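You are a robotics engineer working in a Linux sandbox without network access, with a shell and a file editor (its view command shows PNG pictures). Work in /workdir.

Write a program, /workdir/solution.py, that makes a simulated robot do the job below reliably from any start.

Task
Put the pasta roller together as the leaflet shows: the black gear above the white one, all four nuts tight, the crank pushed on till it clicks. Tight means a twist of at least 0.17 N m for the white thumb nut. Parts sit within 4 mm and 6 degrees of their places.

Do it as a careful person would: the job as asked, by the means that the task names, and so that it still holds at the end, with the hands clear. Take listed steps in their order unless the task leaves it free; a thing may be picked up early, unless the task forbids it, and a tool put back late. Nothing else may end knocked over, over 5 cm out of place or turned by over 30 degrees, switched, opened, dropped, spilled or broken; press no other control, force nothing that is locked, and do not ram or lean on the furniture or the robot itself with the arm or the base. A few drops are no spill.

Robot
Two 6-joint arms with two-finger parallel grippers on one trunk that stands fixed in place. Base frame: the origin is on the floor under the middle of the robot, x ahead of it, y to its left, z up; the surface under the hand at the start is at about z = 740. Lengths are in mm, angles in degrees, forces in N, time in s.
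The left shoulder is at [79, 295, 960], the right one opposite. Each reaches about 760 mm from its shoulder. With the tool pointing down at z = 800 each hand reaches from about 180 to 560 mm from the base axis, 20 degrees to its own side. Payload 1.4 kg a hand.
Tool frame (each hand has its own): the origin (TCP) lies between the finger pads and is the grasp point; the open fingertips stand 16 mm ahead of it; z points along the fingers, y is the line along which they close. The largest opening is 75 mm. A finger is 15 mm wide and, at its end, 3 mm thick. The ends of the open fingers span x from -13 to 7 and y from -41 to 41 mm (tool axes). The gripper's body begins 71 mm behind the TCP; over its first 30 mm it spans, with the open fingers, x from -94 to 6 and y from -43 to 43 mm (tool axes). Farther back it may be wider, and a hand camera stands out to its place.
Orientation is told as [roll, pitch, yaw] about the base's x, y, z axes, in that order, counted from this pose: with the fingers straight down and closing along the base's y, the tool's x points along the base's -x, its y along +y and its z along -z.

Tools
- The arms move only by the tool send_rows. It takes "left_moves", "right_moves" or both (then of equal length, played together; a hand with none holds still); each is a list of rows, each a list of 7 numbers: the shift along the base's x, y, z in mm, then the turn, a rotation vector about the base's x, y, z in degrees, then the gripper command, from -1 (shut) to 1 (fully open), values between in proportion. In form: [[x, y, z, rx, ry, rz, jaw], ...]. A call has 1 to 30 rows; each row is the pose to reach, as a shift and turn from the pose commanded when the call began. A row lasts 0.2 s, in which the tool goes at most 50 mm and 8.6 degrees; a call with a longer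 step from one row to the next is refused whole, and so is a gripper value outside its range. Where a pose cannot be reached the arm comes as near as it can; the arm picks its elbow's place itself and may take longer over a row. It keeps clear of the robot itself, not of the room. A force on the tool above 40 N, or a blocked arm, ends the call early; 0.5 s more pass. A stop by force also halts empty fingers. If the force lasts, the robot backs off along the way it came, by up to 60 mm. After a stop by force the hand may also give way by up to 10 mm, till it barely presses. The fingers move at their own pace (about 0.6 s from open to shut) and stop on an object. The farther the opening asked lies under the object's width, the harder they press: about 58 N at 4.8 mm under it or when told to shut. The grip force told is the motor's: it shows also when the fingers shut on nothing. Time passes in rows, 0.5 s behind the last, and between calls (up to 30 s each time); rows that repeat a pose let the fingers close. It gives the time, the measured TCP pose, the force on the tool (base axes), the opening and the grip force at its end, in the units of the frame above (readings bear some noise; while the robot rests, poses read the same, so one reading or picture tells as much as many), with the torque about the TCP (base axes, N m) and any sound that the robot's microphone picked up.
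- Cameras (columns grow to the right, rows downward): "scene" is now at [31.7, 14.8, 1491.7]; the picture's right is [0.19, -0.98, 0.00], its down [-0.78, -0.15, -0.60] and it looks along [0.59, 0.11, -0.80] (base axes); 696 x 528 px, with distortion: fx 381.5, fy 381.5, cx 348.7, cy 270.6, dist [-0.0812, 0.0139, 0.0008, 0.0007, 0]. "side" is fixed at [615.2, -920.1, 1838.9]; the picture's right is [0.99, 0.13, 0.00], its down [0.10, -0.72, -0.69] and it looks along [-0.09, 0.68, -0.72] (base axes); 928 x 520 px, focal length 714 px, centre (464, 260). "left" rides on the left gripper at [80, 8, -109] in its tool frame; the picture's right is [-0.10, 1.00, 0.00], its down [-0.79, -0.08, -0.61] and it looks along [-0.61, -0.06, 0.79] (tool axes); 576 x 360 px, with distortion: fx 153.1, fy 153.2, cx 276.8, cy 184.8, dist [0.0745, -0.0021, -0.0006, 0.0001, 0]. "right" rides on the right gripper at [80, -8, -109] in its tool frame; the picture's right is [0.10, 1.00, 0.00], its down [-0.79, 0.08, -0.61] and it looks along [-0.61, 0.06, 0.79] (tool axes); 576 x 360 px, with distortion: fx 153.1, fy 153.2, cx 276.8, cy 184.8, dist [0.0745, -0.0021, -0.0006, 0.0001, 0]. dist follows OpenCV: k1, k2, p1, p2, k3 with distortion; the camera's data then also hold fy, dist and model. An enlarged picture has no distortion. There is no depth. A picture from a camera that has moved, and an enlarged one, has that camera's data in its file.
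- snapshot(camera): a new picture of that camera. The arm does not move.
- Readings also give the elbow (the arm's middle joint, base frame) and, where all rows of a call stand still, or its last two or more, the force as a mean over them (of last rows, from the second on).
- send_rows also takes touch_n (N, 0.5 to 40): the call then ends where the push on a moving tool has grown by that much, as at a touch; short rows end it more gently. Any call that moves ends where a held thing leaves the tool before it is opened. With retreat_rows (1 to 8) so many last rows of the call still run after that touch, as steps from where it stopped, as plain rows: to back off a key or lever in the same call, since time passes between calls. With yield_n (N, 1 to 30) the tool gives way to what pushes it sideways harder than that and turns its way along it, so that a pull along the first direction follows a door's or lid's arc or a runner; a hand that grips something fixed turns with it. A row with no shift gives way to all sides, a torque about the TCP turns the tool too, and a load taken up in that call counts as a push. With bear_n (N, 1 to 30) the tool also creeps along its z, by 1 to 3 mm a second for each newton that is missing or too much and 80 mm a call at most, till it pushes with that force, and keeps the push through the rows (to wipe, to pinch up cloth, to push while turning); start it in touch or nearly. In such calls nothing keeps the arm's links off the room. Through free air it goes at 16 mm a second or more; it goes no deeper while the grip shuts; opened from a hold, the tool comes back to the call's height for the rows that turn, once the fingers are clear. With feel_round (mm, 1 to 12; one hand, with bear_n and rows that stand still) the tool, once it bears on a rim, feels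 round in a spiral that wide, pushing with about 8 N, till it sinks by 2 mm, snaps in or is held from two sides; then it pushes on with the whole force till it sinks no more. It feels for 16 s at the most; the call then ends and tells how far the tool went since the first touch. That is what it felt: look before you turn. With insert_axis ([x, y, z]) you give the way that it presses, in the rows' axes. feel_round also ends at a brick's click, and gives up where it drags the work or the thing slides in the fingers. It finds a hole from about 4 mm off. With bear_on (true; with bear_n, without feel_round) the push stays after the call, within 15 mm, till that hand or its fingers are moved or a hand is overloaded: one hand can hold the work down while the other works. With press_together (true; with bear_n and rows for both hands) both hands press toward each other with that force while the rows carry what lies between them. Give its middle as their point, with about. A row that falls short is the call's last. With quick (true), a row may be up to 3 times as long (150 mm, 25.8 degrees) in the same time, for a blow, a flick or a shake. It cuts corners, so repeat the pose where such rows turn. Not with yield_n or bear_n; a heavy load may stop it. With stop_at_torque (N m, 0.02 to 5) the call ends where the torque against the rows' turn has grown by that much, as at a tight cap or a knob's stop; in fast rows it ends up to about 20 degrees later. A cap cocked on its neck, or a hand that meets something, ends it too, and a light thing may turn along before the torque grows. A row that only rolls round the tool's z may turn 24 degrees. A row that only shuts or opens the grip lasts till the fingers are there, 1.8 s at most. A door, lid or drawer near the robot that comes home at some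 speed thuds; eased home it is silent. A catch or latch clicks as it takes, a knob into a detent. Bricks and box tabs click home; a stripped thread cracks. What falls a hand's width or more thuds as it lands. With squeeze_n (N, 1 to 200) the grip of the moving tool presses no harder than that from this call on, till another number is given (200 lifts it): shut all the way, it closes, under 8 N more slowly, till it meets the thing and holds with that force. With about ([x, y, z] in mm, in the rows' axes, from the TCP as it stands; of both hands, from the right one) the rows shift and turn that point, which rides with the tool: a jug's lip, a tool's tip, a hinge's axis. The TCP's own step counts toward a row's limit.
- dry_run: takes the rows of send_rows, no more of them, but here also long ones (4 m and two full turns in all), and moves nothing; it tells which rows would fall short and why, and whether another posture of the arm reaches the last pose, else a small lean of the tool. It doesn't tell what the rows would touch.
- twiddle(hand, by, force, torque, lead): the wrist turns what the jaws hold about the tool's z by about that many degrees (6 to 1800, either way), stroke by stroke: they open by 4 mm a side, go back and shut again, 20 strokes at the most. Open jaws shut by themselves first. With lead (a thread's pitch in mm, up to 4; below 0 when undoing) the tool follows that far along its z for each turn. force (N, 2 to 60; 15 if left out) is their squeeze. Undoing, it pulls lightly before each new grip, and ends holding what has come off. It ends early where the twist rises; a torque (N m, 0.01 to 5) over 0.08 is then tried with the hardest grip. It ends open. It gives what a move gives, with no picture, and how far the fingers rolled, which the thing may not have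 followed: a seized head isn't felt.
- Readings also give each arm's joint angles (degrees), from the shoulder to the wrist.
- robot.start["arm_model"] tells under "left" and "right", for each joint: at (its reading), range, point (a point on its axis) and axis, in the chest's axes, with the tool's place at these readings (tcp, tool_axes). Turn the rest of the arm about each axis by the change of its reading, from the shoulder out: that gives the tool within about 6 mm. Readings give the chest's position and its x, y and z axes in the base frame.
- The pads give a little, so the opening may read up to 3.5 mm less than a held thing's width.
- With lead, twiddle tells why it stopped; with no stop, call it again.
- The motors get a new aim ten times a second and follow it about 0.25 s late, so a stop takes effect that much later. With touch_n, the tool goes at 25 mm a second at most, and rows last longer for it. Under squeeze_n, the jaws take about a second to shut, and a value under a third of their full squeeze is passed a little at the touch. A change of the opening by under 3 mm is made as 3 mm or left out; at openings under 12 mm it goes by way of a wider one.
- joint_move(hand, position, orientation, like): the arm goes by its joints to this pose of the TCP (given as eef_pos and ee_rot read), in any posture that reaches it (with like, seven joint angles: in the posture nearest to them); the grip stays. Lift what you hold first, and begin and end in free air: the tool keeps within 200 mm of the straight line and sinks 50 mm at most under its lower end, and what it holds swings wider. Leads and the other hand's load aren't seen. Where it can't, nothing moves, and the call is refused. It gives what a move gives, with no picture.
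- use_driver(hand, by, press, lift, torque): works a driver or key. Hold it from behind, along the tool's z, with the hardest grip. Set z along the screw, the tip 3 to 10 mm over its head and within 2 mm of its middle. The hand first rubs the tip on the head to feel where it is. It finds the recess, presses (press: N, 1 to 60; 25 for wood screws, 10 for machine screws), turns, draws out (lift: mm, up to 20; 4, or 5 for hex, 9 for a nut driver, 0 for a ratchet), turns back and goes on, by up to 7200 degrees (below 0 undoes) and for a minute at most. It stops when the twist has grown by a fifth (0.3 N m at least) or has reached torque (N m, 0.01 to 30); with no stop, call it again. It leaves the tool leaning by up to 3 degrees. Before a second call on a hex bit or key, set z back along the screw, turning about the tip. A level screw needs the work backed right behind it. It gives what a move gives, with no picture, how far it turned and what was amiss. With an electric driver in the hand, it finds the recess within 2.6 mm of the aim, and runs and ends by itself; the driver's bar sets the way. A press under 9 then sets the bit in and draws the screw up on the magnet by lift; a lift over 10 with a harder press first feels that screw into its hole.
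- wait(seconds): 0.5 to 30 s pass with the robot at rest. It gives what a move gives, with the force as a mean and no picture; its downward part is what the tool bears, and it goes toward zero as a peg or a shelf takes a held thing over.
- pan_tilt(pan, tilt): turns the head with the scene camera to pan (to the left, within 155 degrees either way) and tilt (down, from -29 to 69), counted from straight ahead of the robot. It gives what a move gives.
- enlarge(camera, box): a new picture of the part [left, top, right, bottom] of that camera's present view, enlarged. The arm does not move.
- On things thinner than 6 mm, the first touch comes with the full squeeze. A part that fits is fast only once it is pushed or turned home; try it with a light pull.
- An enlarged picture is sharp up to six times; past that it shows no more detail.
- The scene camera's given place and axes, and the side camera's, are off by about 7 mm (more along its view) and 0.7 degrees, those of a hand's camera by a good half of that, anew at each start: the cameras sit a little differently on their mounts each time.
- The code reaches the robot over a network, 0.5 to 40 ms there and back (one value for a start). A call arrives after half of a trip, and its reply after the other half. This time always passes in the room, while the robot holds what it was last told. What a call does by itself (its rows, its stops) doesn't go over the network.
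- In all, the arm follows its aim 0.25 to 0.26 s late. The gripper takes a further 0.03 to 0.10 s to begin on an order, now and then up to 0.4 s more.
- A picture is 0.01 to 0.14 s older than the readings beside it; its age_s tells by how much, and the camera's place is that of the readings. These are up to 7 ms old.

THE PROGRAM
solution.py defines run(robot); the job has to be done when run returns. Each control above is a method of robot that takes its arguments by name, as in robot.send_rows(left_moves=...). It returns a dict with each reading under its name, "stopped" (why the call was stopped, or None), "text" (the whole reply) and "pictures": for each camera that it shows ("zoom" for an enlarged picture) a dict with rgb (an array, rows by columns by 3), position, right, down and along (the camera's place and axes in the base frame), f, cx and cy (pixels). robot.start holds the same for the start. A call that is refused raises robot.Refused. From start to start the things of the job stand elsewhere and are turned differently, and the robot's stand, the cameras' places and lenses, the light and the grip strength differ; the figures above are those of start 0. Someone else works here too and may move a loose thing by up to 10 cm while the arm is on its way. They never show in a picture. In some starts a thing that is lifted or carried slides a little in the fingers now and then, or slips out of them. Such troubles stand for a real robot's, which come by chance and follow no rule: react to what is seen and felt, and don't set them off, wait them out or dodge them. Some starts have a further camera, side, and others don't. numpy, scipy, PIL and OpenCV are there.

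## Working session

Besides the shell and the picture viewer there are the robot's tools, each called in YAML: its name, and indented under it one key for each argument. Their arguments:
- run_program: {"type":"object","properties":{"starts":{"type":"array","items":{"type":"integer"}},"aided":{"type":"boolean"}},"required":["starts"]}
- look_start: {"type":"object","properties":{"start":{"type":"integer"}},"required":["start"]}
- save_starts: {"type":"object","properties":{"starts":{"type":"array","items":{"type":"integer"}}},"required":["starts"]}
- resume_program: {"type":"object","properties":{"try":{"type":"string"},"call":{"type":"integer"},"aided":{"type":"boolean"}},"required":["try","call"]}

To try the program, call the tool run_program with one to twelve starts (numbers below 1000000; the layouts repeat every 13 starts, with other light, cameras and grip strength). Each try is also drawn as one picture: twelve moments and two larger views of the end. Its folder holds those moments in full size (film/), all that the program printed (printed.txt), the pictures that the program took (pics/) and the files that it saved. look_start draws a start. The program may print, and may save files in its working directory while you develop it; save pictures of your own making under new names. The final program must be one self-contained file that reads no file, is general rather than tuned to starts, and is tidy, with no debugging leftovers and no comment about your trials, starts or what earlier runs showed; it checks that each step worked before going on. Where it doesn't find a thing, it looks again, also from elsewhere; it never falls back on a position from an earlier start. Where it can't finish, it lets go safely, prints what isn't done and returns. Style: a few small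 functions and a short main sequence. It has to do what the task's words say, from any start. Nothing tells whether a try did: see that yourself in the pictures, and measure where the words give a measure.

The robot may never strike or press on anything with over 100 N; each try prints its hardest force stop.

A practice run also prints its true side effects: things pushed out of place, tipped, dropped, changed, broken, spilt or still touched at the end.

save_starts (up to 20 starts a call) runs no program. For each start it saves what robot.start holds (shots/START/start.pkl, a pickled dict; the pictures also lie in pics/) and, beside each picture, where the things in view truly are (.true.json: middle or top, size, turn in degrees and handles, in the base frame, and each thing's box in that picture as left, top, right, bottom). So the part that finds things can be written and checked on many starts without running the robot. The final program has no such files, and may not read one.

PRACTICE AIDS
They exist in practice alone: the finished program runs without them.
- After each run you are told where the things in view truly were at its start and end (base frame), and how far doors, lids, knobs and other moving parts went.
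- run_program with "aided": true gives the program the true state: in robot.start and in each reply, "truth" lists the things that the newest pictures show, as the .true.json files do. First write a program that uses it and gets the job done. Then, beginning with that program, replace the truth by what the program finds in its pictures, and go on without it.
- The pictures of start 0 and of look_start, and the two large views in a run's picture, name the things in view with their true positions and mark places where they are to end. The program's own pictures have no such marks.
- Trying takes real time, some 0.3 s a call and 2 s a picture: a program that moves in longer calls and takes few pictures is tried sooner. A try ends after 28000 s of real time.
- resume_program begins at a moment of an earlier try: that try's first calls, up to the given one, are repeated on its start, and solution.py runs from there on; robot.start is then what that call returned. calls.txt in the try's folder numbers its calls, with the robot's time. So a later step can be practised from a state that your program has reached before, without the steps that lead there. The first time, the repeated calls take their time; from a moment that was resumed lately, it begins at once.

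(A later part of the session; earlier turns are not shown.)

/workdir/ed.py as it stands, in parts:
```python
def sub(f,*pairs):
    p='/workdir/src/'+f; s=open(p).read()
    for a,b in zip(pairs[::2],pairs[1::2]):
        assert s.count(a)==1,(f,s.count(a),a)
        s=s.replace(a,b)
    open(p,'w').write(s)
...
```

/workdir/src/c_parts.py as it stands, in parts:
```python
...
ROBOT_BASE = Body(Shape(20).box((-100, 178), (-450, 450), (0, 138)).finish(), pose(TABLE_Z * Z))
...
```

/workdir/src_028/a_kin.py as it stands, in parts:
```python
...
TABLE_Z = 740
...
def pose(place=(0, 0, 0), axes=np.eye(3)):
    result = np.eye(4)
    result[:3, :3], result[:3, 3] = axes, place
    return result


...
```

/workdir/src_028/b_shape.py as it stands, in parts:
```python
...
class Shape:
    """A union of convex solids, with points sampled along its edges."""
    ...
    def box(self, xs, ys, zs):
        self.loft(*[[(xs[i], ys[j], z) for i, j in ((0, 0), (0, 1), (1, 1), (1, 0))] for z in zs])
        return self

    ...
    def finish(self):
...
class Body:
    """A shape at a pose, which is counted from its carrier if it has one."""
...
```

```bash
cd /workdir && cat src/c_parts.py src/g_plan.py; cat /tmp/a.py; echo ------; cat /tmp/b.py; echo -----; cat t_re.py
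```

```text
# ---------------------------------------------------------------- the parts and the hand
# Each part has x along the rollers, toward the crank, and z up, as it sits in the finished machine.

def frame_shape():
    s = Shape(3).soft_box((-99.6, 99.6), (-92.7, 92.7), (4.2, 13.6), 2.8)
    s.hull(list(product((-80, 80), (-75, 75), (0, 5))))
    for a in SIGNS:
        s.box((a * 72.05, a * 87.9), (-10.6, 10.6), (13.6, 46.1))
        s.box((a * 55.8, a * 58.6), (-26.7, 26.7), (13.6, 17.9))
        s.box((-55.8, 55.8), (a * 23.9, a * 26.7), (13.6, 17.9))
    for a, b in product(SIGNS, SIGNS):
        post = ((10.6, 13.6), (45.8, 13.6), (35.9, 115), (12.2, 115), (10.6, 111.2))
        s.loft(*[[(a * x, b * y, z) for y, z in post] for x in (72.05, 87.9)])
        s.rod((a * 80, b * 25, 0), Z, (115, 137), 2.85)
        for xs in ((54.2, 57.1), (61.8, 64.7)):
            s.box(a * np.array(xs), (b * 31.3, b * 88.7), (13.6, 22.1))
        for ys in ((31.3, 34.2), (85.8, 88.7)):
            s.box((a * 57.1, a * 61.8), b * np.array(ys), (13.6, 22.1))
    return s.finish()


def tray_shape():
    """The wall's cut gives how far out and how high: the rim's two edges, the middle of the rounded foot, and the rest."""
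    s, cut = Shape(2), ((2.7, 20), (5.35, 20), (1.35, 4), (5.35, 4), (4.2, 1.15), (1.35, 0), (2.7, 3))
    cuts = [[np.sign(spoke) * (49.85, 17.8, 0) + out * spoke + z * Z for out, z in cut] for spoke in spokes(Z, 12) @ turn(15 * Z)]
    for before, after in zip(cuts, cuts[1:] + cuts[:1]):
        s.hull(before + after)
        for a, b, radius in zip(before, after, (0, 0, 4)):
            s.line(a, b, radius)
    s.hull(list(product((-50, 50), (-18, 18), (0, 3))))
    return s.finish()


def table_shape():
    s = Shape(2.5).box((-61, 61), (-25, 25), (56.2, 74))
    for a in SIGNS:
        s.box((a * 58.1, a * 61), (-25, 25), (0, 56.2))
    return s.finish()


def block_shape():
    s = Shape(1.5).box((-11.6, 11.6), (-6.3, 6.3), (0, 21))
    for b in SIGNS:
        s.box((-8.6, 8.6), (b * 6.3, b * 10.05), (0, 34))
        for a in SIGNS:
            s.box((a * 8.6, a * 11.6), (b * 6.3, b * 14), (0, 34))
    return s.finish()


def roller_shape(shaft_end):
    s = Shape(2).rod(0 * X, X, (-66.9, 66.9), 16).rod(0 * X, X, (-95.3, shaft_end), 6)
    return s.rod(0 * X, X, (-104, -95.3), 17, outlined=False).finish()


def bridge_shape():
    s = Shape(1.5).box((-8.85, 8.85), (-36.9, 36.9), (0.1, 10))
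    for b in SIGNS:
        s.ring(np.array([0, b * 25.05, 10]), Z, 3.75, hole=True)
    return s.finish()


def nut_shape():
    s = Shape(0.8).rod(0 * Z, Z, (5.3, 16), 11.65).rod(0 * Z, Z, (0, 5.3), 7, outlined=False)
    for z in (0, 16):
        s.ring(z * Z, Z, 3.18, hole=True)
    return s.finish()


def crank_shape():
    """The bore opens at the origin, and the arm points along y."""
    s = Shape(1.5).rod(0 * X, X, (0, 24.7), 10.95).box((17.1, 23.9), (0, 66.6), (-5.6, 5.6))
    s.ring(0 * X, X, 6.2, hole=True)
    s.rod(60.7 * Y, X, (26, 72), 11, outlined=False)
    s.line((32, 60.7, 0), (68, 60.7, 0), 11)
    s.ring(np.array([72, 60.7, 0]), X, 9.5)
    return s.finish()


def cradle_shape():
    """The bars and chocks that a roller lies on, in the roller's axes."""
    s = Shape(3)
    for xs in ((-51, -39), (39, 51)):
        for ys, top in (((-27, 27), -15.5), ((-20, -15), -7), ((15, 20), -7)):
            s.box(xs, ys, (-20.5, top))
    return s.finish()


def finger_shape(side):
    """In the tool's axes, with the pad at y = 0. A cut gives z, the two edges' x and the two faces' y."""
    cuts = [(16, 7, -3, 0, 2.9), (13.5, 7, -6, -0.2, 3.5), (-11.3, 7.4, -28, 0.8, 7.8), (-48, 7.6, -61.4, 3.1, 23),
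            (-52, 7.6, -94, 3.3, 24), (-68, 7.6, -94, 3.3, 24)]
    cuts = [[(x, side * y, z) for x, y in ((a, inner), (a, outer), (b, outer), (b, inner))]
            for z, a, b, inner, outer in cuts]
    s = Shape(2)
    for k in range(3):
        s.loft(cuts[k], cuts[k + 1], rims=() if k else (0,))
    s.hull(np.vstack(cuts[3:]))
    return s.finish()


FINGERS = [finger_shape(side) for side in SIGNS]
CRADLE = cradle_shape()
PALM = Shape(6).box((-94, 7), (-45, 45), (-92, -66)).finish()
MOTOR = Shape(12).rod(-44 * X, Z, (-260, -92), 42).finish()
CAMERA_MOUNT = Shape(6).box((-15, 85), (-14, 14), (-140, -118)).box((72, 114), (-24, 24), (-148, -104)).finish()
ROBOT_BASE = Body(Shape(20).box((-100, 178), (-450, 450), (0, 138)).finish(), pose(TABLE_Z * Z))
FURNITURE = [Body(Shape(400).box((150, 950), (-550, 750), (-300, 0)).finish(), pose(TABLE_Z * Z)), ROBOT_BASE]


def hand_bodies(tool, opening):
    """Fingers, palm, wrist and camera mount, riding on the tool."""
    fingers = [Body(shape, pose(side * opening / 2 * Y), tool) for shape, side in zip(FINGERS, SIGNS)]
    return fingers + [Body(shape, pose(), tool) for shape in (PALM, MOTOR, CAMERA_MOUNT)]


# rests: the ways it can lie (a turn from upright), each with the turn about the vertical after which it looks the same
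# twins: the turns that leave it as good as before
# pinches: where it can be held (middle, closing axis, width), the first ones being those to fit it by
# weight: in N; tipping: the turn after which it falls from its side onto its foot
Kind = namedtuple("Kind", "shape count rests twins pinches weight tipping", defaults=((), (), 0, 0))
UPRIGHT, HALF_TURNS = (0, 0, 0), [0 * Z, 180 * Z]
ROLLS = [angle * X for angle in range(-60, 61, 20)]
KINDS = {
    "frame": Kind(frame_shape(), 1, {UPRIGHT: 180}, [0 * Z], [((a * 80, -27, 66), X, 16) for a in SIGNS]),
    "mat": Kind(Shape(5).soft_box((-150, 150), (-135, 135), (0, 8), 3.8).finish(), 2, {UPRIGHT: 180}),
    "feed table": Kind(table_shape(), 2, {UPRIGHT: 180, (90, 0, 0): 360, (180, 0, 0): 180}, HALF_TURNS,
                       [((x, 0, 66), Y, 50) for x in (0, -25, 25)] + [((a * 59.5, 0, 25), X, 3) for a in SIGNS], 0.8, 78),
    "black roller": Kind(roller_shape(111.5), 1, {UPRIGHT: 360}, ROLLS, [((x, 0, 0), Y, 32) for x in (0, -15, 15)], 3.5),
    "white roller": Kind(roller_shape(93.8), 1, {UPRIGHT: 360}, ROLLS, [((x, 0, 0), Y, 32) for x in (0, -15, 15)], 3.5),
    "tray": Kind(tray_shape(), 1, {UPRIGHT: 180}, HALF_TURNS,
                 [((x, 0, 15), Y, 46) for x in (0, -20, 20, -35, 35)] + [((a * 54, 0, 15), X, 2) for a in SIGNS]),
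    "crank": Kind(crank_shape(), 1, {UPRIGHT: 360, (180, 0, 0): 360}, [angle * X for angle in range(0, 360, 30)],
                  [((20.5, y, 0), X, 7) for y in (24, 32)], 0.5),
    "bridge": Kind(bridge_shape(), 2, {UPRIGHT: 180, (0, 90, 0): 180}, HALF_TURNS,
                   [((0, y, 6), X, 18) for y in (0, -13, 13, -20, 20, -27, 27)] + [((0, 0, 5), Z, 10)], 0.5, 50),
    "block": Kind(block_shape(), 4, {UPRIGHT: 180, (90, 0, 0): 360, (0, 90, 0): 360, (180, 0, 0): 180}, HALF_TURNS,
                  [((0, 0, 22), X, 23), ((0, 0, 22), Y, 28)], 0.9, 75),
    "nut": Kind(nut_shape(), 4, {UPRIGHT: 1, (180, 0, 0): 1, (90, 0, 0): 360}, [a * Z for a in range(0, 360, 30)],
                [((0, 0, 11), spoke, 23.5) for spoke in spokes(Z, 12)[:6]], 0, 75),
}


# ---------------------------------------------------------------- choosing how to take a part

TIP = 16  # how far the fingertips stand ahead of the grasp point
SPOTS = [np.array([x, y, TABLE_Z]) for x, y in [(310, -320), (310, -210), (302, -92), (320, 300), (320, 400), (310, 500)]]
Grip = namedtuple("Grip", "tool depth width cost")  # the tool's pose in the part's axes, and how far below the top it is
Move = namedtuple("Move", "part arm grip goal cost")


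def tilt_of(tools):
    return np.degrees(np.arccos(np.clip(-tools[..., 2, 2], -1, 1)))


def opening(width, taking):
    return min(width + (14 + 0.2 * width if taking else 6), 75)


def grips(part, pinches, leans=(0,), most_tilt=52):
    """The ways to take a part from above, with the fingertips clear of what it lies on."""
    floor, top, found = part.vertices[:, 2].min() + 1.5, part.vertices[:, 2].max() - 4, []
    for (rank, (middle, axis, width)), way, roll in product(enumerate(pinches), SIGNS, range(-174, 181, 6)):
        ahead = turn(roll * axis) @ unit(np.cross(axis, np.cross(axis, Z + 1e-6 * X)))
        square = pose(middle, np.c_[np.cross(way * axis, ahead), way * axis, ahead])
        for lean in leans if tilt_of(part.pose @ square) < most_tilt else ():
            tool = square @ turned(lean * X)
            at = part.pose @ tool
            spread, shut = (apply(at, list(product((-3, 7), (-half, half), [TIP])))[:, 2] for half in (width / 2 + 8, width / 2))
            least, most = max((spread.min() - floor) / at[2, 2], 0), (shut.max() - top) / at[2, 2]
            cost = 0.5 * tilt_of(at) + rank + 2 * abs(lean)
            found += [Grip(tool @ pose(-back * Z), max(top - at[2, 3] - back, 0), width, cost + 0.4 * back)
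                      for back in np.arange(least, min(max(least, 12) + 0.1, most), 4) if tilt_of(at) < most_tilt]
    return found


def reach_cost(arm, tools):
    """How awkward these poses are for an arm; infinite where it can't reach them."""
    q = arm.joints_at(tools)
    spare = np.minimum(q - JOINT_RANGE[0], JOINT_RANGE[1] - q) - [0, 0, 7, 1, 1, 1]
    cost = np.maximum(1 - spare / [10, 10, 25, 5, 10, 8], 0) @ [10, 10, 16, 8, 10, 8]
    return np.where(spare.min(-1) < 0, np.inf, cost)


def move_costs(arms, at, ways, goals, entry):
    """For each arm, goal and grip, how awkward it is to bring a part from this pose down into the goal."""
    tools = np.array([grip.tool for grip in ways])
    takes, puts = at @ tools, np.array(goals)[:, None] @ tools
    plain = [grip.cost for grip in ways] + 0.7 * tilt_of(puts)
    ends = (np.array([takes, takes @ [pose(-(30 + grip.depth) * Z) for grip in ways]]),
            np.array([puts, pose(entry + 15 * unit(entry)) @ puts]))
    return np.array([plain + sum(reach_cost(arm, end).max(0) for end in ends) for arm in arms])


def best_move(arms, part, ways, goals, things, entry=Z):
    """The least awkward way to bring a part to one of the goals, with room for the hand; None if there is none."""
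    if not (ways and goals):
        return None
    costs, best, least = move_costs(arms, part.pose, ways, goals, entry), None, np.inf
    others = FURNITURE + without(things, part)

    @lru_cache(None)
    def room(k, goal=None):
        at = part.pose if goal is None else goals[goal]
        hand = hand_bodies(Body(None, at @ ways[k].tool), opening(ways[k].width, goal is None))
        return min(clearance(hand, others), clearance(hand if goal is None else hand[2:], [Body(part.shape, at)]))

    for index in np.argsort(costs, axis=None)[:3000]:
        arm, goal, k = np.unravel_index(index, costs.shape)
        if costs.flat[index] >= least:
            break
        if room(k) > 0.8 and room(k, goal) > 0.8:
            cost = costs.flat[index] + 1.5 * max(5 - room(k), 5 - room(k, goal), 0)
            if cost < least:
                best, least = Move(part, arms[arm], ways[k], goals[goal], cost), cost
    return best


def is_toppled(part):
    return KINDS[part.name].tipping > 0 and part.pose[2, 2] < 0.5


def fitting_grips(part):
    return grips(part, KINDS[part.name].pinches, most_tilt=3 if part.name == "nut" else 52)


def direct_move(arms, part, goals, things, entry):
    """The way to take a part straight to its place, if there is one."""
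    return None if is_toppled(part) else best_move(arms, part, fitting_grips(part), goals, things, entry)


def free_stands(part, rest, things):
    """The part as it would lie in this way on the free spots."""
    stands = [Body(part.shape, pose(spot) @ stance(part.shape, rest, spin), name=part.name)
              for spot, spin in product(SPOTS, range(0, 360, 30))]
    return [stand for stand in stands if clearance([stand], without(things, part)) > 15]


def near_stands(part, things):
    """The part as it would lie after sliding a little way over its mat, clear of the other things."""
    mat = min((thing for thing in things if thing.name == "mat"), key=lambda mat: length(mat.middle - part.middle))
    flat, others = pose(-part.middle) @ lain(part, mat.vertices[:, 2].max()), without(things, part, mat)
    stands = [Body(part.shape, pose(part.middle + (x, y, 0), turn(spin * Z)) @ flat, name=part.name)
              for x, y, spin in product((-30, -55, -80, -120), (-30, 0, 30), range(-90, 91, 15))]
    return [stand for stand in stands if (np.abs(apply(inverse(mat.pose), stand.vertices)) < mat.shape.half - 5)[:, :2].all()
            and all(clearance([Body(part.shape, at)], others) > 14 for at in between(part.pose, stand.pose, 40))]


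def staging_move(arms, part, stands, onward_grips, goals, things, entry=Z, most_lean=30):
    """A good way to lay a part as one of the stands, from where it can be taken straight to one of the goals."""
    ways, moves = grips(part, KINDS[part.name].pinches, range(-most_lean, most_lean + 1, 6)), {}
    if not (ways and stands and goals and (onward_ways := onward_grips(stands[0]))):
        return None
    hopes = move_costs(arms, part.pose, ways, [stand.pose for stand in stands], Z).min((0, 2))
    hopes += [move_costs(arms, stand.pose, onward_ways, goals, entry).min() + length(stand.middle - part.middle) / 25 for stand in stands]
    for k in np.argsort(hopes):
        if hopes[k] < np.inf and len(moves) < 3 and (move := best_move(arms, part, ways, [stands[k].pose], things)) \
                and (onward := best_move(arms, stands[k], onward_ways, goals, without(things, part), entry)):
            moves[move.cost + onward.cost] = move
    return moves[min(moves)] if moves else None


def handier_move(arms, part, goals, things, entry):
    """A way to stand a part where it can be taken to its place. Fingers that have to lean hold a part only by its
    edges, so it is rather slid nearer than carried like that."""
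    kind = KINDS[part.name]
    rest = max((twin for twin in kind.twins if tuple(twin) in kind.rests), key=lambda twin: turn(twin)[2] @ part.pose[2, :3])
    free, near = free_stands(part, rest, things), [] if is_toppled(part) else near_stands(part, things)
    moves = (staging_move(arms, part, stands, fitting_grips, goals, things, entry, most_lean)
             for stands, most_lean in ((free, 12), (near, 30), (free, 30)))
    return next(filter(None, moves), None)


def righting_move(arms, part, things):
    """A way to tip a toppled part so far that it falls over toward upright, or to lay it where that can be done."""
    if not is_toppled(part):
        return None
    kind, axis = KINDS[part.name], unit(np.cross(part.pose[:3, 1 if part.pose[2, 2] < -0.5 else 2], Z))
    stands = free_stands(part, turn_of(turned(kind.tipping * axis) @ lain(part, 0)), things)
    goals, square_grips = [pose(4 * Z) @ stand.pose for stand in stands], partial(grips, pinches=kind.pinches)
    return (best_move(arms, part, square_grips(part), goals, things)
            or staging_move(arms, part, free_stands(part, turn_of(lain(part, 0)), things), square_grips, goals, things))


def rake_pose(arm, part):
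    """The tool's pose with the fingertips behind a part, and the direction in which they stand from it."""
    sides = np.r_[part.pose[:3, :3].T, -part.pose[:3, :3].T] * (X + Y)
    outward = unit(max(sides, key=(part.middle - arm.shoulder[:3, 3]).dot))
    sideways, depth, height = np.cross(Z, outward), np.ptp(part.vertices @ outward), np.ptp(part.vertices[:, 2])
    for tilt in range(10, 51, 4):
        axes = turn(-tilt * sideways) @ np.c_[-outward, sideways, -Z]
        tips = part.middle + (depth / 2 + height * np.tan(np.radians(tilt)) + 5) * outward + (1.5 - height / 2) * Z
        tool = pose(tips, axes) @ pose((-7, 0, -TIP))
        if reach_cost(arm, tool) < 8:
            return tool, outward
    raise Setback(f"the {part.name} is out of reach")


def rake_pull(arm, part, outward, things):
    """The shift that brings a part within easy reach, as far as the way is free."""
    others, pull = [thing for thing in things if thing is not part and thing.name != "mat"], 0 * Z
    while length((part.middle + pull - arm.shoulder[:3, 3])[:2]) > 505 and length(pull) < 130 \
            and clearance([Body(part.shape, pose(pull - 5 * outward) @ part.pose)], others) > min(15, clearance([part], others) - 2):
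        pull = pull - 5 * outward
    return pull
import sys; sys.path.insert(0,'/workdir')
from t_re import *
b,d=setup(28,208,(346,83,-92),0,100,121)
areas=b.review(None); areas+=[b.area((302,-92),145)]; b.complete(areas,True)
v=areas[-1].view; cv2.imwrite('pics/m2.png',draw(v,outlines(v,b.all('tray')+[ROBOT_BASE],[ROBOT_BASE]),1.2)[...,::-1])
------
import sys; sys.path.insert(0,'/workdir')
from t_re import *
ims=[]
for st,fr,n,lo,hi,spot in ((202,(335,75,-92),11,432,436,(302,-92)),(210,(341,83,-92),13,841,852,(296,-85))):
    b,d=setup(28,st,fr,n,lo,hi)
    areas=b.review(None)+[b.area(spot,145)]; b.find('nut',areas,.68,True); b.find('block',areas,.9,True); b.find('bridge',areas,.9,True)
    v=b.area(b.all('cradle')[0].middle+[0,-45,0],40).view; ims.append(draw(v,outlines(v,b.all('cradle'),b.things),1.2))
side(ims)
-----
"""offline replay of take_stock's scene part in a tidy run"""
from t100 import *
import t100
def zooms(d): return sorted(int(f.split('/')[-1].split('_')[0]) for f in glob.glob(d+'*_zoom.png') if json.load(open(f[:-3]+'json'))['position'][2]>1400)
def setup(run,start,frame,mounted,lo,hi):
    d='runs/%03d_start%d/pics/'%(run,start); Zs=zooms(d)
    Bench.find=of; b=Bench(Fake(d,[k for k in Zs if k<30])); b.survey(); b.add_cradles(); Bench.find=find
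    b.robot=Fake(d,[k for k in Zs if lo<=k<=hi]); F,=b.all('frame'); F.local=pose((*frame[:2],740),turn(frame[2]*Z))
    for seat in SEATS[:mounted]:
        p=min((x for x in b.all(seat.name) if not x.carrier),key=lambda x:x.middle[0]); p.carrier,p.local=F,pose(seat.place)@pose(-6*Z*(seat.name=='nut'))
    f=Fit([b.area(F.middle,145).view],[t for t in b.things if t.rides_on(F)],{F:lying(F,8,2)}).seek(); print('frame',f.score(),F.middle)
    return b,d
if __name__=='__main__':
    b,d=setup(28,202,(335,75,-92),11,432,436)
    areas=b.review(None); print(b.missing()); b.find('nut',areas,.68,True); b.find('nut',areas,.57,True)
    from t_mount import arm_view
    for dd,k in (('runs/028_start202',424),('runs/028_start202',415),('runs/028_start210',558),('runs/028_start210',673),('runs/028_start210',757),('runs/028_start207',575)):
        a,v=arm_view(dd,'right',k); res=[]
        for back in range(15,45,4):
            n=Body(KINDS['nut'].shape,a.tool.pose@pose((0,0,back+22))@pose(axes=DOWN),name='nut'); f=Fit([v],[n],{n:leeway([5,5,3,2,2,1])},[]).seek(); res.append(f.score())
        print(dd[-3:],k,np.array(res),v.image.mean(),np.percentile(v.image,90))
```

```bash
cd /workdir && cat src/f_arm.py src/d_vision.py
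```

```text
# ---------------------------------------------------------------- an arm

STIFFNESS = np.radians([80e3, 80e3, 80e3, 10e3, 10e3, 10e3])  # of the joints, in N mm for a degree
TRAIL = np.array([0.22, 0.12, 0.15, 0.3, 0.35, 0.4])  # how far friction holds each joint back
LOADED = np.array([0, 2.5, 2.5, 0.3, 0.3, 0])  # and how much more under the arm's weight, as N at the tool
PLAY = np.array([0.13, 0.03, 0.03, 0, 0, 0])
SAG = 12  # how far a hand may dip under its way
TIGHT = 0.4  # N m as the wrist reads them: the twist that the nuts need, and the joints' own friction on top
# How far off the readings may be: at the joints, at the shoulder, at the tool, and at the tool in one posture alone
MISREADINGS = np.repeat([4, 15, 1.3, 3, 0.4, 1.2, 0.25], [6, 3, 3, 3, 3, 3, 3])


class Arm:
    """Keeps track of where a hand truly is, and takes it to true poses in spite of its soft joints."""

    def __init__(self, robot, name, side):
        self.robot, self.name, self.side, self.shoulder = robot, name, side, pose(SHOULDERS[side])
        self.rest = self.mirrored((45, -2, 100, 82, 0, 0))
        self.errors, self.doubt = np.zeros(24), np.diag(MISREADINGS ** 2)
        self.friction, self.sides, self.jaw = np.ones(6), np.zeros(6), 75
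        self.tool, self.held, self.heard = Body(None, pose()), None, ""
        self.aim = self.read = self.reading(robot.start)
        self.note(robot.start)
        picture = robot.start["pictures"][name]
        self.mount = inverse(self.shoulder @ chain(self.read)[0]) @ camera_pose(picture)
        self.whole = View(picture, Body(None, self.mount, self.tool, name))

    def mirrored(self, q):
        """This arm's counterpart of the left arm's joint angles."""
        return np.multiply(q, [self.side, 1.0, 1, 1, self.side, self.side])

    def reading(self, reply):
        axes = Rotation.from_euler("xyz", reply[self.name + "_ee_rot"], degrees=True).as_matrix() @ DOWN
        return joints_for(inverse(self.shoulder) @ pose(reply[self.name + "_eef_pos"], axes))

    def note(self, reply):
        self.reply, self.width = reply, reply[self.name + "_grip_width"]
        self.note_joints(self.reading(reply))

    def note_joints(self, read):
        kept = np.repeat([1, np.exp(-np.abs(read - self.read).sum() / 100 - 0.005)], [18, 6])
        self.errors, self.doubt = self.errors * kept, self.doubt * np.outer(kept, kept) + np.diag(MISREADINGS ** 2 * (1 - kept ** 2))
        self.read, self.q = read, read - PLAY * self.sides
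        self.tool.local = self.tool_at(self.q)

    def see(self, points):
        """An enlarged view from the hand, once the arm has stopped swaying."""
        self.note(self.robot.wait(seconds=0.5))
        return self.whole.enlarged(self.robot, points, 35)

    def tool_at(self, q, change=0):
        joints, shoulder, tool, here = (self.errors + change).reshape(4, 6)
        return nudged(nudged(nudged(self.shoulder, shoulder) @ chain(q + joints)[0], tool), here)

    def joints_at(self, tools):
        joints, shoulder, tool, here = self.errors.reshape(4, 6)
        return joints_for(inverse(nudged(self.shoulder, shoulder)) @ tools @ inverse(nudged(nudged(pose(), tool), here))) - joints

    def locate(self, view, seen, loose):
        """Corrects the hand's pose by a view of things, if the first of them shows well."""
        expected = self.tool.pose
        slopes = np.array([difference(expected, self.tool_at(self.q, 0.1 * change)) / 0.1 for change in np.eye(24)]).T
        spread = slopes @ self.doubt @ slopes.T
        fit = Fit([view], seen, {self.tool: spread, **loose}, [b for b in self.bodies() if b.shape is not CAMERA_MOUNT]).seek()
        if fit.score(seen[0]) < 0.4:
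            fit.restore(fit.priors)
            raise Setback(f"the {seen[0].name} does not show where it was")
        gain = self.doubt @ slopes.T @ np.linalg.inv(spread)
        self.errors = self.errors + gain @ difference(expected, self.tool.pose)
        self.doubt = self.doubt - gain @ (spread - np.linalg.inv(fit.hessian)[:6, :6]) @ gain.T
        self.errors[18:] += difference(self.tool_at(self.q), self.tool.pose)

    def measure_hold(self, view, others):
        """Finds how the held part sits between the fingers, also if it has slid."""
        part, begin, results = self.held, self.held.local, []
        for spreads, handicap in (([1, 0.5, 2, 1.2, 3, 1], 0), ([5, 0.5, 6, 1.2, 10, 1], 0.08)):
            part.local = begin
            fit = Fit([view], [part], {part: leeway(spreads, part, self.tool.pose)}, others + self.bodies()[:3]).seek()
            results.append((fit.score() - handicap, part.local))
        score, part.local = max(results, key=lambda result: result[0])
        if score < 0.35:
            part.local = begin
            raise Setback(f"the {part.name} does not show in the hand")

    def bodies(self, tool=None):
        """The hand and what it holds, as they are or would be at this pose."""
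        carrier = self.tool if tool is None else Body(None, tool)
        return hand_bodies(carrier, self.width) + ([Body(self.held.shape, self.held.local, carrier)] if self.held else [])

    def send(self, aims, **options):
        """Commands these joint angles, one for a row."""
        for first in range(0, len(aims), 30):
            begin, *stops = [chain(aim)[0] for aim in [self.aim, *aims[first:first + 30]]]
            rows = [np.r_[at[:3, 3] - begin[:3, 3], turn_of(at @ inverse(begin)), self.jaw / 37.5 - 1].tolist() for at in stops]
            self.note(self.robot.send_rows(**{self.name + "_moves": rows}, **options))
            self.heard += self.reply["text"].partition("heard:")[2].partition("\n")[0]
            self.aim, stopped = aims[first + len(rows) - 1], self.reply["stopped"]
            if stopped:
                self.aim = self.read
                raise Setback(stopped)
            if "out of reach" in self.reply["text"]:
                self.take_up()
                raise Setback("a pose was out of reach")

    def take_up(self):
        """Makes the pose that is read the commanded one."""
        self.aim = self.read
        with suppress(self.robot.Refused):
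            self.note(self.robot.joint_move(hand=self.name, position=self.reply[self.name + "_eef_pos"],
                                            orientation=self.reply[self.name + "_ee_rot"]))

    def strain(self, q, force):
        """By how much the joints give way under a force at the tool."""
        tool, points, axes = chain(q + self.errors[:6])
        return np.cross(axes, tool[:3, 3] - points) @ force / STIFFNESS

    def play(self, stops, push=0 * Z, **options):
        """Goes through these joint angles, one for a row, and pushes on what it meets with this force."""
        aims, limit = [self.aim], 145 if options.get("quick") else 48
        pushes = np.broadcast_to(push + (KINDS[self.held.name].weight if self.held else 0) * Z, (len(stops), 3))
        for before, q, force in zip([self.q, *stops], stops, pushes):
            self.sides = np.clip(self.sides + (q - before) / 0.1, -1, 1)
            trail = self.friction * (TRAIL + LOADED * np.abs(self.strain(q, Z)))
            aim = np.clip(q + (trail + PLAY) * self.sides + self.strain(q, force), *JOINT_RANGE)
            aims += list(np.linspace(aims[-1], aim, int(stride(chain(aims[-1])[0], chain(aim)[0]) / limit) + 2)[1:])
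        self.send(aims[1:], **options)
        if not (self.held or push.any() or options) and len(stops) > 3:
            steady, behind = (stops[-1] - stops[-4]) * self.sides > 1, (stops[-1] - self.q) * self.sides / trail
            self.friction = np.clip(self.friction + 0.25 * steady * np.clip(behind, -0.6, 0.6), 0.5, 2)

    def follow(self, *legs, pace=42, ease=2.5, **options):
        """Goes along lists of joint angles, at a pace in mm for a row, easing in and out of each over so many rows."""
        stops = [self.q]
        for leg in legs:
            way = np.clip([stops[-1], *leg], *JOINT_RANGE)
            tools, swings = [chain(q)[0] for q in way], np.abs(np.diff(way, axis=0)).max(1)
            gone = np.cumsum([0] + [max(stride(a, b), 5 * swing, 1e-6) for a, b, swing in zip(tools, tools[1:], swings)])
            count = int(gone[-1] / pace + min(ease, gone[-1] / 2, np.sqrt(gone[-1])) + 1)
            speeds = np.minimum(np.minimum(np.arange(count) + 1, np.arange(count)[::-1] + 0.6), ease)
            stops += list(np.transpose([np.interp(np.cumsum(speeds) / speeds.sum() * gone[-1], gone, angles) for angles in way.T]))
        self.play(stops[1:], **options)

    def glide(self, *tools, **options):
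        """Goes straight from pose to pose."""
        self.follow(*[self.joints_at(np.array(between(a, b, 10))) for a, b in zip([self.tool.pose, *tools], tools)], **options)

    def eased(self, tool):
        """This pose, tilted outward a little if the elbow would else be almost straight."""
        sideways = unit(np.cross(Z, (tool - self.shoulder)[:3, 3]))
        tools = np.array([pose(tool[:3, 3], turn(-angle * sideways) @ tool[:3, :3]) for angle in np.arange(0, 4.1, 0.5)])
        return tools[np.minimum(self.joints_at(tools)[:, 2], 37).argmax()]

    def descend(self, over, tool):
        """Comes down on a pose, and again with a better aim if the hand stops beside it."""
        aim = tool
        for _ in range(3):
            self.glide(self.eased(over), self.eased(aim), pace=20)
            miss = (tool - self.tool.pose)[:3, 3]
            if length(miss @ tool[:3, :3] / [3, 3, 1.8]) < 1:
                return
            aim = pose(0.8 * np.clip(miss, -4, 4)) @ aim
            over = pose(12 * unit((over - tool)[:3, 3])) @ aim

    def travel(self, goal, things):
        """Goes to these joint angles, over whatever is in the way."""
        obstacles = FURNITURE + without(things, self.held)
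        for level in range(TABLE_Z + 30, TABLE_Z + 300, 20):
            up, over = (raised(q, level - self.tool_at(q)[2, 3]) for q in (self.q, goal))
            way = np.linspace(up, over, int(np.abs(over - up).sum() / 6) + 2)
            if all(clearance(self.bodies(pose(-SAG * Z) @ self.tool_at(q)), obstacles) > 14 for q in way):
                break
        rise, fall = ([raised(q, height) for height in np.linspace(0, level - self.tool_at(q)[2, 3], 5)] for q in (self.q, goal))
        self.follow(rise, way, fall[::-1], pace=60 if self.held else 80, ease=4.5, quick=True)

    def grip(self, width, **options):
        self.jaw = min(width, 75)
        self.send([self.aim], **options)

    def screw(self, stroke):
        """Turns a nut along these poses, again and again, till it is tight. The fingers grip only at the right
        height: lower down they would catch on the bridge."""
        rise = 3
        for _ in range(22):
            way = self.joints_at(pose(rise * Z) @ stroke)
            self.follow(way[np.abs(way[:, 5] - self.q[5]).argmin()::-1], pace=135, quick=True)
            sag = (stroke[0] - self.tool.pose)[2, 3]
            if abs(sag) < 4.2 and self.twist(way):
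                return
            rise = np.clip(rise + 0.7 * sag, -4, 8)
        raise Setback("the nut does not get tight")

    def twist(self, way):
        """Grips a nut, turns it along these joint angles and lets go; tells whether it is tight."""
        tight = False
        self.grip(0, squeeze_n=45)
        if not 19 < self.width < 27:
            raise Setback("the fingers missed the nut")
        with suppress(Setback):
            self.follow(way[1:], pace=135, quick=True, push=-2 * Z, stop_at_torque=TIGHT)
        if self.reply["stopped"] or self.reply[self.name + "_moment"][2] > TIGHT / 2:
            self.grip(0)
            tight = self.resists()
            self.relax()
        self.grip(35)
        return tight

    def resists(self):
        """Whether what the fingers hold stands a tight twist, put on in small steps."""
        begin = self.tool.pose
        for angle in range(6, 25, 6):
            if self.reply[self.name + "_moment"][2] < TIGHT:
                with suppress(Setback):
                    self.play([self.joints_at(begin @ turned(angle * Z))])
        return self.reply[self.name + "_moment"][2] >= TIGHT

    def relax(self):
        """Stops pushing."""
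        count = int(stride(chain(self.aim)[0], chain(self.read)[0]) / 22) + 1
        self.send([self.read + (self.aim - self.read) * (k / count) ** 2 for k in reversed(range(count))])

    def prepare(self):
        """Goes out of the head's view, and learns from the fingers' outlines where the hand's camera sits."""
        self.take_up()
        self.travel(self.rest, [])
        view = self.see(apply(self.tool.pose, [(-10, -55, -35), (-10, 55, -35), (0, 0, 10)]))
        results = []
        for ahead in range(-16, 17, 8):
            view.camera.local = self.mount @ pose(ahead * Z)
            fit = Fit([view], self.bodies()[:2], {view.camera: leeway([3.5, 3.5, 4.5, 0.35, 0.35, 0.35])}).seek()
            results.append((fit.score() - 0.004 * abs(ahead), view.camera.local))
        _, view.camera.local = max(results, key=lambda result: result[0])


# ---------------------------------------------------------------- fitting shapes to pictures

WORK_REACH = 725  # from a shoulder; beyond it stands the leaflet with its drawings of the parts


def camera_pose(picture):
    u, _, v = np.linalg.svd(np.c_[picture["right"], picture["down"], picture["along"]])
    return pose(picture["position"], u @ v)


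class View:
    """A picture, and the body that is its camera."""

    def __init__(self, picture, camera):
        self.camera, self.f, self.centre = camera, picture["f"], np.array([picture["cx"], picture["cy"]])
        image = cv2.GaussianBlur(np.asarray(picture["rgb"], np.float32), (0, 0), 0.8)
        self.glare = max(float(np.mean(image.min(2) > 248)) - 0.1, 0)  # how much of it is washed out
        self.image = image + 6 * self.glare * np.maximum(image - 244, 0)
        self.size = np.array(self.image.shape[1::-1])

    def project(self, points):
        local = apply(inverse(self.camera.pose), points)
        return local[..., :2] / np.maximum(local[..., 2:], 1) * self.f + self.centre

    def enlarged(self, robot, points, border):
        """A new, enlarged view of these points."""
        pixels = np.clip(self.project(points), self.centre - 0.9 * self.f, self.centre + 0.9 * self.f)
        middle, half = (pixels.min(0) + pixels.max(0)) / 2, ((np.ptp(pixels, axis=0) / 2 + border) / self.size).max() * self.size
        box = np.clip([middle - half, middle + half], 0, self.size)
        reply = robot.enlarge(camera=self.camera.name, box=box.astype(int).ravel().tolist())
        return View(reply["pictures"]["zoom"], self.camera)

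    def scale(self, point):
        """Pixels to a mm."""
        return self.f / length(point - self.camera.pose[:3, 3])

    def shows(self, points):
        pixels = self.project(points)
        return ((pixels > 4) & (pixels < self.size - 5)).all(-1)

    def hidden(self, points, body, margin):
        """Which of the points this body hides."""
        box, pixels = self.project(body.vertices), self.project(points)
        near = np.flatnonzero(((pixels > box.min(0) - 10) & (pixels < box.max(0) + 10)).all(1))
        result = np.zeros(len(points), bool)
        if len(near):
            eye = apply(inverse(body.pose), self.camera.pose[:3, 3])
            sight = apply(inverse(body.pose), points[near]) - eye
            result[near] = body.shape.cast(eye, unit(sight), margin)[0] < length(sight) - 3 * max(margin, 0)
        return result

    def sample(self, pixels):
        flat = pixels.reshape(len(pixels), -1, 2).astype(np.float32)
        values = cv2.remap(self.image, flat, None, cv2.INTER_LINEAR, borderMode=cv2.BORDER_REPLICATE)
        return values.reshape(*pixels.shape[:-1], 3)

    @cached_property
    def edge_maps(self):
        """For eight directions, how surely a sharp edge across that direction lies at each pixel."""
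        image = cv2.GaussianBlur(self.image, (0, 0), 0.9)
        gx, gy = cv2.Sobel(image, -1, 1, 0, scale=0.125), cv2.Sobel(image, -1, 0, 1, scale=0.125)
        xx, xy, yy = (gx * gx).sum(2), (gx * gy).sum(2), (gy * gy).sum(2)
        shading = sum(np.square(cv2.GaussianBlur(slope, (0, 0), 2.5)).sum(2) for slope in (gx, gy))
        sharp = np.maximum(np.sqrt(xx + yy) - np.sqrt(shading), 0) ** 2
        return np.square([np.maximum((xx - yy) * cos + 2 * xy * sin, 0) / (xx + yy + 1) * sharp / (sharp + 3)
                          for cos, sin, _ in spokes(Z, 8).astype(np.float32)])


def widened(maps, slack):
    """Edge maps that also take an edge so many pixels away."""
    disc = cv2.getStructuringElement(cv2.MORPH_ELLIPSE, (2 * int(0.6 * slack) + 1,) * 2)
    return np.array([cv2.GaussianBlur(cv2.dilate(edges, disc), (0, 0), max(1.2, 0.6 * slack)) for edges in maps])


class Outline:
    """The edges of one body that show in one view, and the edges found near them in the picture."""

    def __init__(self, view, body, others=()):
        self.view, self.body = view, body
        eye = apply(inverse(body.pose), view.camera.pose[:3, 3])
        points, directions = body.shape.edges(eye)
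        world = apply(body.pose, points)
        sideways = np.cross(unit(points - eye), directions)
        index = np.flatnonzero(view.shows(world) & (length(sideways) > 0.25))
        for other in dict.fromkeys([body, *others]):
            index = index[~view.hidden(world[index], other, 0.5 if other.shape in FINGERS and other != body else -0.1)]
        sight = points[index] - eye
        beside = unit(sideways[index]) * np.maximum(0.3, 1.2 * length(sight) / view.f)[:, None]
        (near, face), (far, other_face) = (body.shape.cast(eye, unit(sight + way * beside)) for way in SIGNS)
        hole = body.shape.samples[index, 7] > 0
        crease = hole | (((face * other_face).sum(1) < 0.75) & (np.minimum(near, far) < np.inf))
        self.outer = (np.isinf(near + far) | hole)[crease]
        self.index = index[crease]
        self.points, self.directions = points[self.index], directions[self.index]

    def pixels(self, ahead=0.0):
        return self.view.project(apply(self.body.pose, self.points + ahead * self.directions))

    def aim(self):
        """Notes where each sample lies in the picture, and which way its edge runs."""
        self.origins = self.pixels()
        self.tangents = unit(self.pixels(0.1) - self.origins)
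        self.normals = self.tangents[:, ::-1] * [1, -1]
        self.bins = np.round(np.arctan2(self.normals[:, 1], self.normals[:, 0]) / np.pi * 8).astype(int) % 8
        return self

    def search(self, reach):
        """Lists the picture's edges across each sample, up to reach pixels away."""
        self.aim()
        steps = np.arange(-int(reach) - 2, int(reach) + 3)
        grid = (self.origins[:, None, None] + steps[:, None, None] * self.normals[:, None, None]
                + np.array([-3, -1.5, 0, 1.5, 3])[:, None] * self.tangents[:, None, None])
        profile = self.view.sample(grid).mean(2)
        slope = length(profile[:, 2:] - profile[:, :-2]) / 2
        before, here, after = slope[:, :-2], slope[:, 1:-1], slope[:, 2:]
        peak = (here > before) & (here >= after) & (here > 2.0)
        self.offsets = steps[2:-2] + peak * 0.5 * (before - after) / np.minimum(before + after - 2 * here, -1e-6)
        self.strengths = peak * here

    def travel(self):
        """How far each sample has moved across its edge since it was noted."""
        return ((self.pixels() - self.origins) * self.normals).sum(1)

    def match(self, spread):
        """Distance of each sample from its likeliest edge, and the weight of that match."""
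        gaps = self.travel()[:, None] - self.offsets
        best = np.arange(len(gaps)), (self.strengths * np.exp(-0.5 * (gaps / max(spread, 1.5)) ** 2)).argmax(1)
        trust = np.where(self.outer | (spread < 2), 1, 0.15) * np.exp(-0.5 * (gaps[best] / spread) ** 2)
        return gaps[best], trust * self.strengths[best] ** 2 / (self.strengths[best] ** 2 + 16)

    def support(self):
        """The share of the samples that lie on an edge of the picture, where lengthwise and crosswise count alike."""
        matched = self.normals.T * self.match(1.0)[1] @ self.normals
        return np.trace(np.linalg.solve(self.normals.T @ self.normals + 2 * np.eye(2), matched)) / 2

    def gradients(self):
        """The samples in the room, and the change of each gap as its sample moves."""
        world, camera = apply(self.body.pose, self.points), self.view.camera.pose
        local = apply(inverse(camera), world)
        inward = -(self.normals * local[:, :2]).sum(1) / local[:, 2]
        return world, np.c_[self.normals, inward] * (self.view.f / local[:, 2:]) @ camera[:3, :3].T

    def jacobian(self, bodies):
        """The change of each gap as each of these bodies is nudged."""
        world, gradient = self.gradients()
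        blocks = []
        for body in bodies:
            axes = (self.body.rides_on(body) - self.view.camera.rides_on(body)) * body.pose[:3, :3]
            blocks += [gradient @ axes, np.radians(np.cross(world - body.pose[:3, 3], gradient)) @ axes]
        return np.hstack(blocks)


def outlines(view, bodies, others):
    found = [Outline(view, body, others) for body in bodies if view.shows(apply(body.pose, body.shape.skin)).any()]
    return [outline for outline in found if len(outline.points) > 3]


def leeway(spreads, body=None, pivot=None):
    """The covariance of a body's pose that may shift and turn so much: by its own axes, or by those of a pivot."""
    to_body = pose() if body is None else inverse(body.pose) @ pivot
    carry = block_diag(to_body[:3, :3], to_body[:3, :3])
    carry[:3, 3:] = np.radians(np.cross(to_body[:3, 3], to_body[:3, :3], axis=0))
    return carry @ np.diag(np.square(spreads)) @ carry.T


def lying(body, shift, spin, uneven=0.0):
    """The leeway of a body that lies on something level, or on something uneven by so many mm."""
    lean = 0.02 + uneven / 3
    return leeway([shift, shift, 0.05 + uneven / 2, lean, lean, spin], body, pose(body.middle))


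class Fit:
    """Moves the loose bodies, each within its leeway, till the seen bodies match the views."""

    def __init__(self, views, seen, loose, others=()):
        self.views, self.seen, self.others = views, seen, [*seen, *others]
        self.loose, self.priors = list(loose), [body.local for body in loose]
        self.stiffness = block_diag(*[np.linalg.inv(spread) for spread in loose.values()])
        self.trace()

    def trace(self):
        self.outlines = [outline for view in self.views for outline in outlines(view, self.seen, self.others)]

    def step(self, matches, noise):
        drift = np.concatenate([difference(prior, body.local) for prior, body in zip(self.priors, self.loose)])
        self.hessian, slope = self.stiffness, self.stiffness @ drift
        for outline, gaps, weights in matches:
            jacobian = outline.jacobian(self.loose)
            weighted = jacobian.T * weights / noise ** 2
            self.hessian, slope = self.hessian + weighted @ jacobian, slope + weighted @ gaps
        for body, change in zip(self.loose, np.linalg.solve(self.hessian, -slope).reshape(-1, 6)):
            body.local = nudged(body.local, change)

    def refine(self, spreads=(5, 3, 1.8, 1.0)):
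        for spread in spreads:
            for outline in self.outlines:
                outline.search(2.5 * spread + 2)
            for _ in range(3):
                self.step([(o, *o.match(spread)) for o in self.outlines], 1.5 * spread)
        return self

    def score(self, body=None):
        """The share of the edge samples that lie on an edge of the picture, allowing for glare: of all of them, or of
        those of one body and what it carries."""
        weights = np.concatenate([np.zeros(5)] + [o.match(1.0)[1] for o in self.outlines if not body or o.body.rides_on(body)])
        return weights.mean() / (1 - 0.6 * self.views[0].glare)

    def likely_moves(self):
        """Shifts and turns in the picture that lay the outlines on its edges, told as each sample's travel."""
        origins, normals, bins = (np.concatenate([getattr(o.aim(), name) for o in self.outlines])
                                  for name in ("origins", "normals", "bins"))
        view, swirl = self.views[0], (origins - origins.mean(0))[:, ::-1] * [1, -1]
        swirl /= length(swirl).mean()
        moves = np.c_[(swirl * normals).sum(1), normals[:, ::-1]]
        gains = np.linalg.pinv(moves) @ np.vstack([outline.jacobian(self.loose) for outline in self.outlines])
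        twist, *shifts = 2.5 * np.sqrt(np.diag(gains @ np.linalg.inv(self.stiffness) @ gains.T))
        reach = int(np.clip(max(shifts), 8, 110))
        slack = max(2, reach // 25)
        maps = np.pad(widened(view.edge_maps, slack), ((0, 0), (reach, reach), (reach, reach)), constant_values=0.1)
        twists = np.linspace(-twist, twist, 2 * int(min(twist / slack / 1.5, 4)) + 3)
        votes, some = np.zeros((len(twists), 2 * reach + 1, 2 * reach + 1), np.float32), slice(0, None, len(bins) // 300 + 1)
        for twist, tally in zip(twists, votes):
            for (u, v), k in zip(np.clip(origins + twist * swirl, 0, view.size - 1)[some].round().astype(int), bins[some]):
                tally += maps[k, v:v + 2 * reach + 1, u:u + 2 * reach + 1]
        likeliest = [(twists[k], v - reach, u - reach) for k, v, u in peaks(votes, (3, 7, 7), 4)]
        return [moves @ move for move in [*likeliest, *(likeliest[0] + 6 * spokes(X, 4)), 0 * X]]

    def seek(self):
        """Tries the likeliest moves, and keeps the one that ends best."""
        begin, results = [body.local for body in self.loose], []
        for travel in self.likely_moves() if self.outlines else ():
            self.restore(begin)
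            wanted = np.split(travel, np.cumsum([len(outline.aim().points) for outline in self.outlines]))
            for _ in range(2):
                self.step([(o, o.travel() - way, np.ones(len(way))) for o, way in zip(self.outlines, wanted)], 30)
            results.append((self.refine((3.5, 2, 1.2)).score(), [body.local for body in self.loose]))
        self.restore(max(results, key=lambda result: result[0], default=(0, begin))[1])
        self.trace()
        return self.refine((2, 1))

    def restore(self, poses):
        for body, at in zip(self.loose, poses):
            body.local = at


def peaks(votes, apart, count):
    """Where the votes are highest, best first."""
    places = np.argwhere((votes >= maximum_filter(votes, apart)) & (votes > 0.62 * votes.max()))
    return places[np.argsort(-votes[tuple(places.T)])[:count]]


def known_edges(view, things):
    """For eight directions, where in the view the edges of these things run."""
    marks = np.zeros((8, *view.size[::-1]), np.uint8)
    for outline in outlines(view, things, things):
        ends = (outline.pixels(way * outline.body.shape.step).round().astype(int).tolist() for way in SIGNS)
        for k, a, b in zip(outline.aim().bins, *ends):
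            cv2.line(marks[k], a, b, 1, 6)
    return marks | np.roll(marks, 1, axis=0) | np.roll(marks, -1, axis=0)


def guesses(view, centre, reach, known, shape, stances, count):
    """The poses, each a stance moved to within reach of the centre, at which a shape best meets unknown edges."""
    step = max(1.2, np.sqrt(np.sort(shape.half)[1:].prod()) / 12)
    size, corner = int(2 * reach / step), centre - reach * (X + Y)
    maps = widened(view.edge_maps * (1 - np.float32(0.85) * known), step * view.scale(centre))
    lens = np.c_[view.f * X, view.f * Y, [*view.centre, 1]] @ inverse(view.camera.pose)[:3]
    votes = np.zeros((len(stances), size, size), np.float32)
    for stance, tally in zip(stances, votes):
        outline = Outline(view, Body(shape, pose(centre) @ stance)).aim()
        weights = np.cumsum(1 + 2.0 * outline.outer)
        for k in np.searchsorted(weights, np.linspace(0, weights[-1], 60)) if len(weights) else ():
            grid_to_picture = lens @ np.c_[[step, 0, 0, 0], [0, step, 0, 0], [*corner + apply(stance, outline.points[k]), 1]]
            tally += cv2.warpPerspective(maps[outline.bins[k]], grid_to_picture, (size, size),
                                         flags=cv2.INTER_NEAREST | cv2.WARP_INVERSE_MAP)
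    places = corner + step * np.stack(np.meshgrid(range(size), range(size)), -1) @ [X, Y]
    votes *= np.any([length(places - shoulder) < WORK_REACH for shoulder in SHOULDERS.values()], axis=0)
    return [pose(places[j, i]) @ stances[k] for k, j, i in peaks(votes, (3, 9, 9), count)]
```

```bash
cd /workdir && python - <<'E'
from ed import *
sub('c_parts.py','''ROBOT_BASE = Body(Shape(20).box((-100, 178), (-450, 450), (0, 138)).finish(), pose(TABLE_Z * Z))
FURNITURE = [Body(Shape(400).box((150, 950), (-550, 750), (-300, 0)).finish(), pose(TABLE_Z * Z)), ROBOT_BASE]''',
'''ROBOT_BASE = Body(Shape(20).box((-116, 162), (-450, 450), (0, 138)).finish(), pose(TABLE_Z * Z))
FURNITURE = [Body(Shape(400).box((150, 950), (-550, 750), (-300, 0)).finish(), pose(TABLE_Z * Z)),
             Body(ROBOT_BASE.shape, pose(16 * X), ROBOT_BASE)]  # the table, and the base with room to spare''',
'''    for xs in ((-51, -39), (39, 51)):
        for ys, top in (((-27, 27), -15.5),''','''    for xs in ((-50, -40), (40, 50)):
        for ys, top in (((-26, 26), -15.5),''')
E
cat ed.py | head -30; cat t100.py; python build.py; time python /tmp/a.py; time python /tmp/b.py
```

```text
def sub(f,*pairs):
    p='/workdir/src/'+f; s=open(p).read()
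    for a,b in zip(pairs[::2],pairs[1::2]):
        assert s.count(a)==1,(f,s.count(a),a)
        s=s.replace(a,b)
    open(p,'w').write(s)
def fn(f,name,new):
    """replace a def (function or method) by name"""
    import re
    p='/workdir/src/'+f; s=open(p).read()
    m=list(re.finditer(r'^( *)def '+name+r'\(',s,re.M)); assert len(m)==1,(name,len(m)); m=m[0]
    n=len(m.group(1)); e=re.compile(r'\n\n+ {0,%d}\S'%n).search(s,m.end()); end=e.start() if e else len(s.rstrip('\n'))
    open(p,'w').write(s[:m.start()]+new.strip('\n')+s[end:] if new else s[:m.start()].rstrip('\n')+s[end:])
from ck import *
d='runs/024_start100/pics/'
class Fake:
    def __init__(s,d,ks,w='011_scene'): s.W=pic(d+w); s.P=[pic(d+'%03d_zoom'%k) for k in ks if os.path.exists(d+'%03d_zoom.png'%k)]
    def pan_tilt(s,**k): pass
    def snapshot(s,camera): return {'pictures':{'scene':s.W}}
    def enlarge(s,camera,box):
        W=s.W
        def bx(p): k=W['f']/p['f']; h,w=p['rgb'].shape[:2]; return np.array([-p['cx'],-p['cy'],w-p['cx'],h-p['cy']])*k+[W['cx'],W['cy']]*2
        return {'pictures':{'zoom':min(s.P,key=lambda p:length(bx(p)-box))}}
old=Bench.candidate; C=[]
def cand(self,*a):
    r=old(self,*a); C.append(r); return r
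Bench.candidate=cand
of=Bench.find
def find(self,name,areas,least,*a):
    C.clear(); r=of(self,name,areas,least,*a); L=[]
    for s,b in sorted(C,key=lambda c:-c[0]):
        if all(length(b.middle-x.middle)>15 or b.pose[2,2]*x.pose[2,2]<.5 and abs(b.pose[2,2]-x.pose[2,2])>.5 for _,x in L): L.append((s,b))
    print(name,least,*['%d%s%s z%d'%(100*s,'*'*(b in r),b.middle[:2].round().astype(int),round(b.pose[2,2])) for s,b in L[:KINDS[name].count+2]]); return r
Bench.find=find
if __name__=='__main__':
    b=Bench(Fake(d,range(12,28))); b.survey(); print(b.missing())
1773 lines
frame 0.8445493870651654 [345.75  90.98 808.52]
tray 0.68 66[ 197 -120] z1 45[660 317] z1 41[693 351] z1
tray 0.57 66*[ 197 -120] z1 45[660 317] z1 41[693 351] z1
tray 0.45 51*[208 -77] z1 48[ 194 -122] z1 31[ 221 -106] z1
frame 0.6795007069694875 [337.58  84.29 808.49]
nut 0.68 91*[ 576 -111] z1 70*[300 -94] z1 64[ 573 -110] z0 49[303 -95] z0 47[378 211] z0 42[396 211] z0
block 0.9 38[687 306] z-1 34[ 699 -128] z0 32[ 695 -124] z-1 31[700 -63] z-1 29[403 424] z0 29[419 280] z0
bridge 0.9 50[410 303] z0 46[415 302] z1 46[662 296] z0 44[ 402 -279] z0
frame 0.6612136095009988 [342.72  82.09 808.44]
nut 0.68 83*[ 505 -291] z1 67[294 -86] z1 60[ 503 -289] z0 54[291 -86] z0 50[457 363] z0 44[464 457] z0
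block 0.9 37[395 290] z0 36[305 -88] z0 32[ 639 -277] z0 31[ 696 -187] z0 30[402 382] z0 30[ 702 -252] z0
bridge 0.9 41[407 -94] z1 39[629 262] z1 38[ 408 -286] z1 36[401 425] z1
real	1m6.925s
user	1m11.429s
sys	0m0.392s

real	2m29.348s
user	2m38.894s
sys	0m0.648s
```

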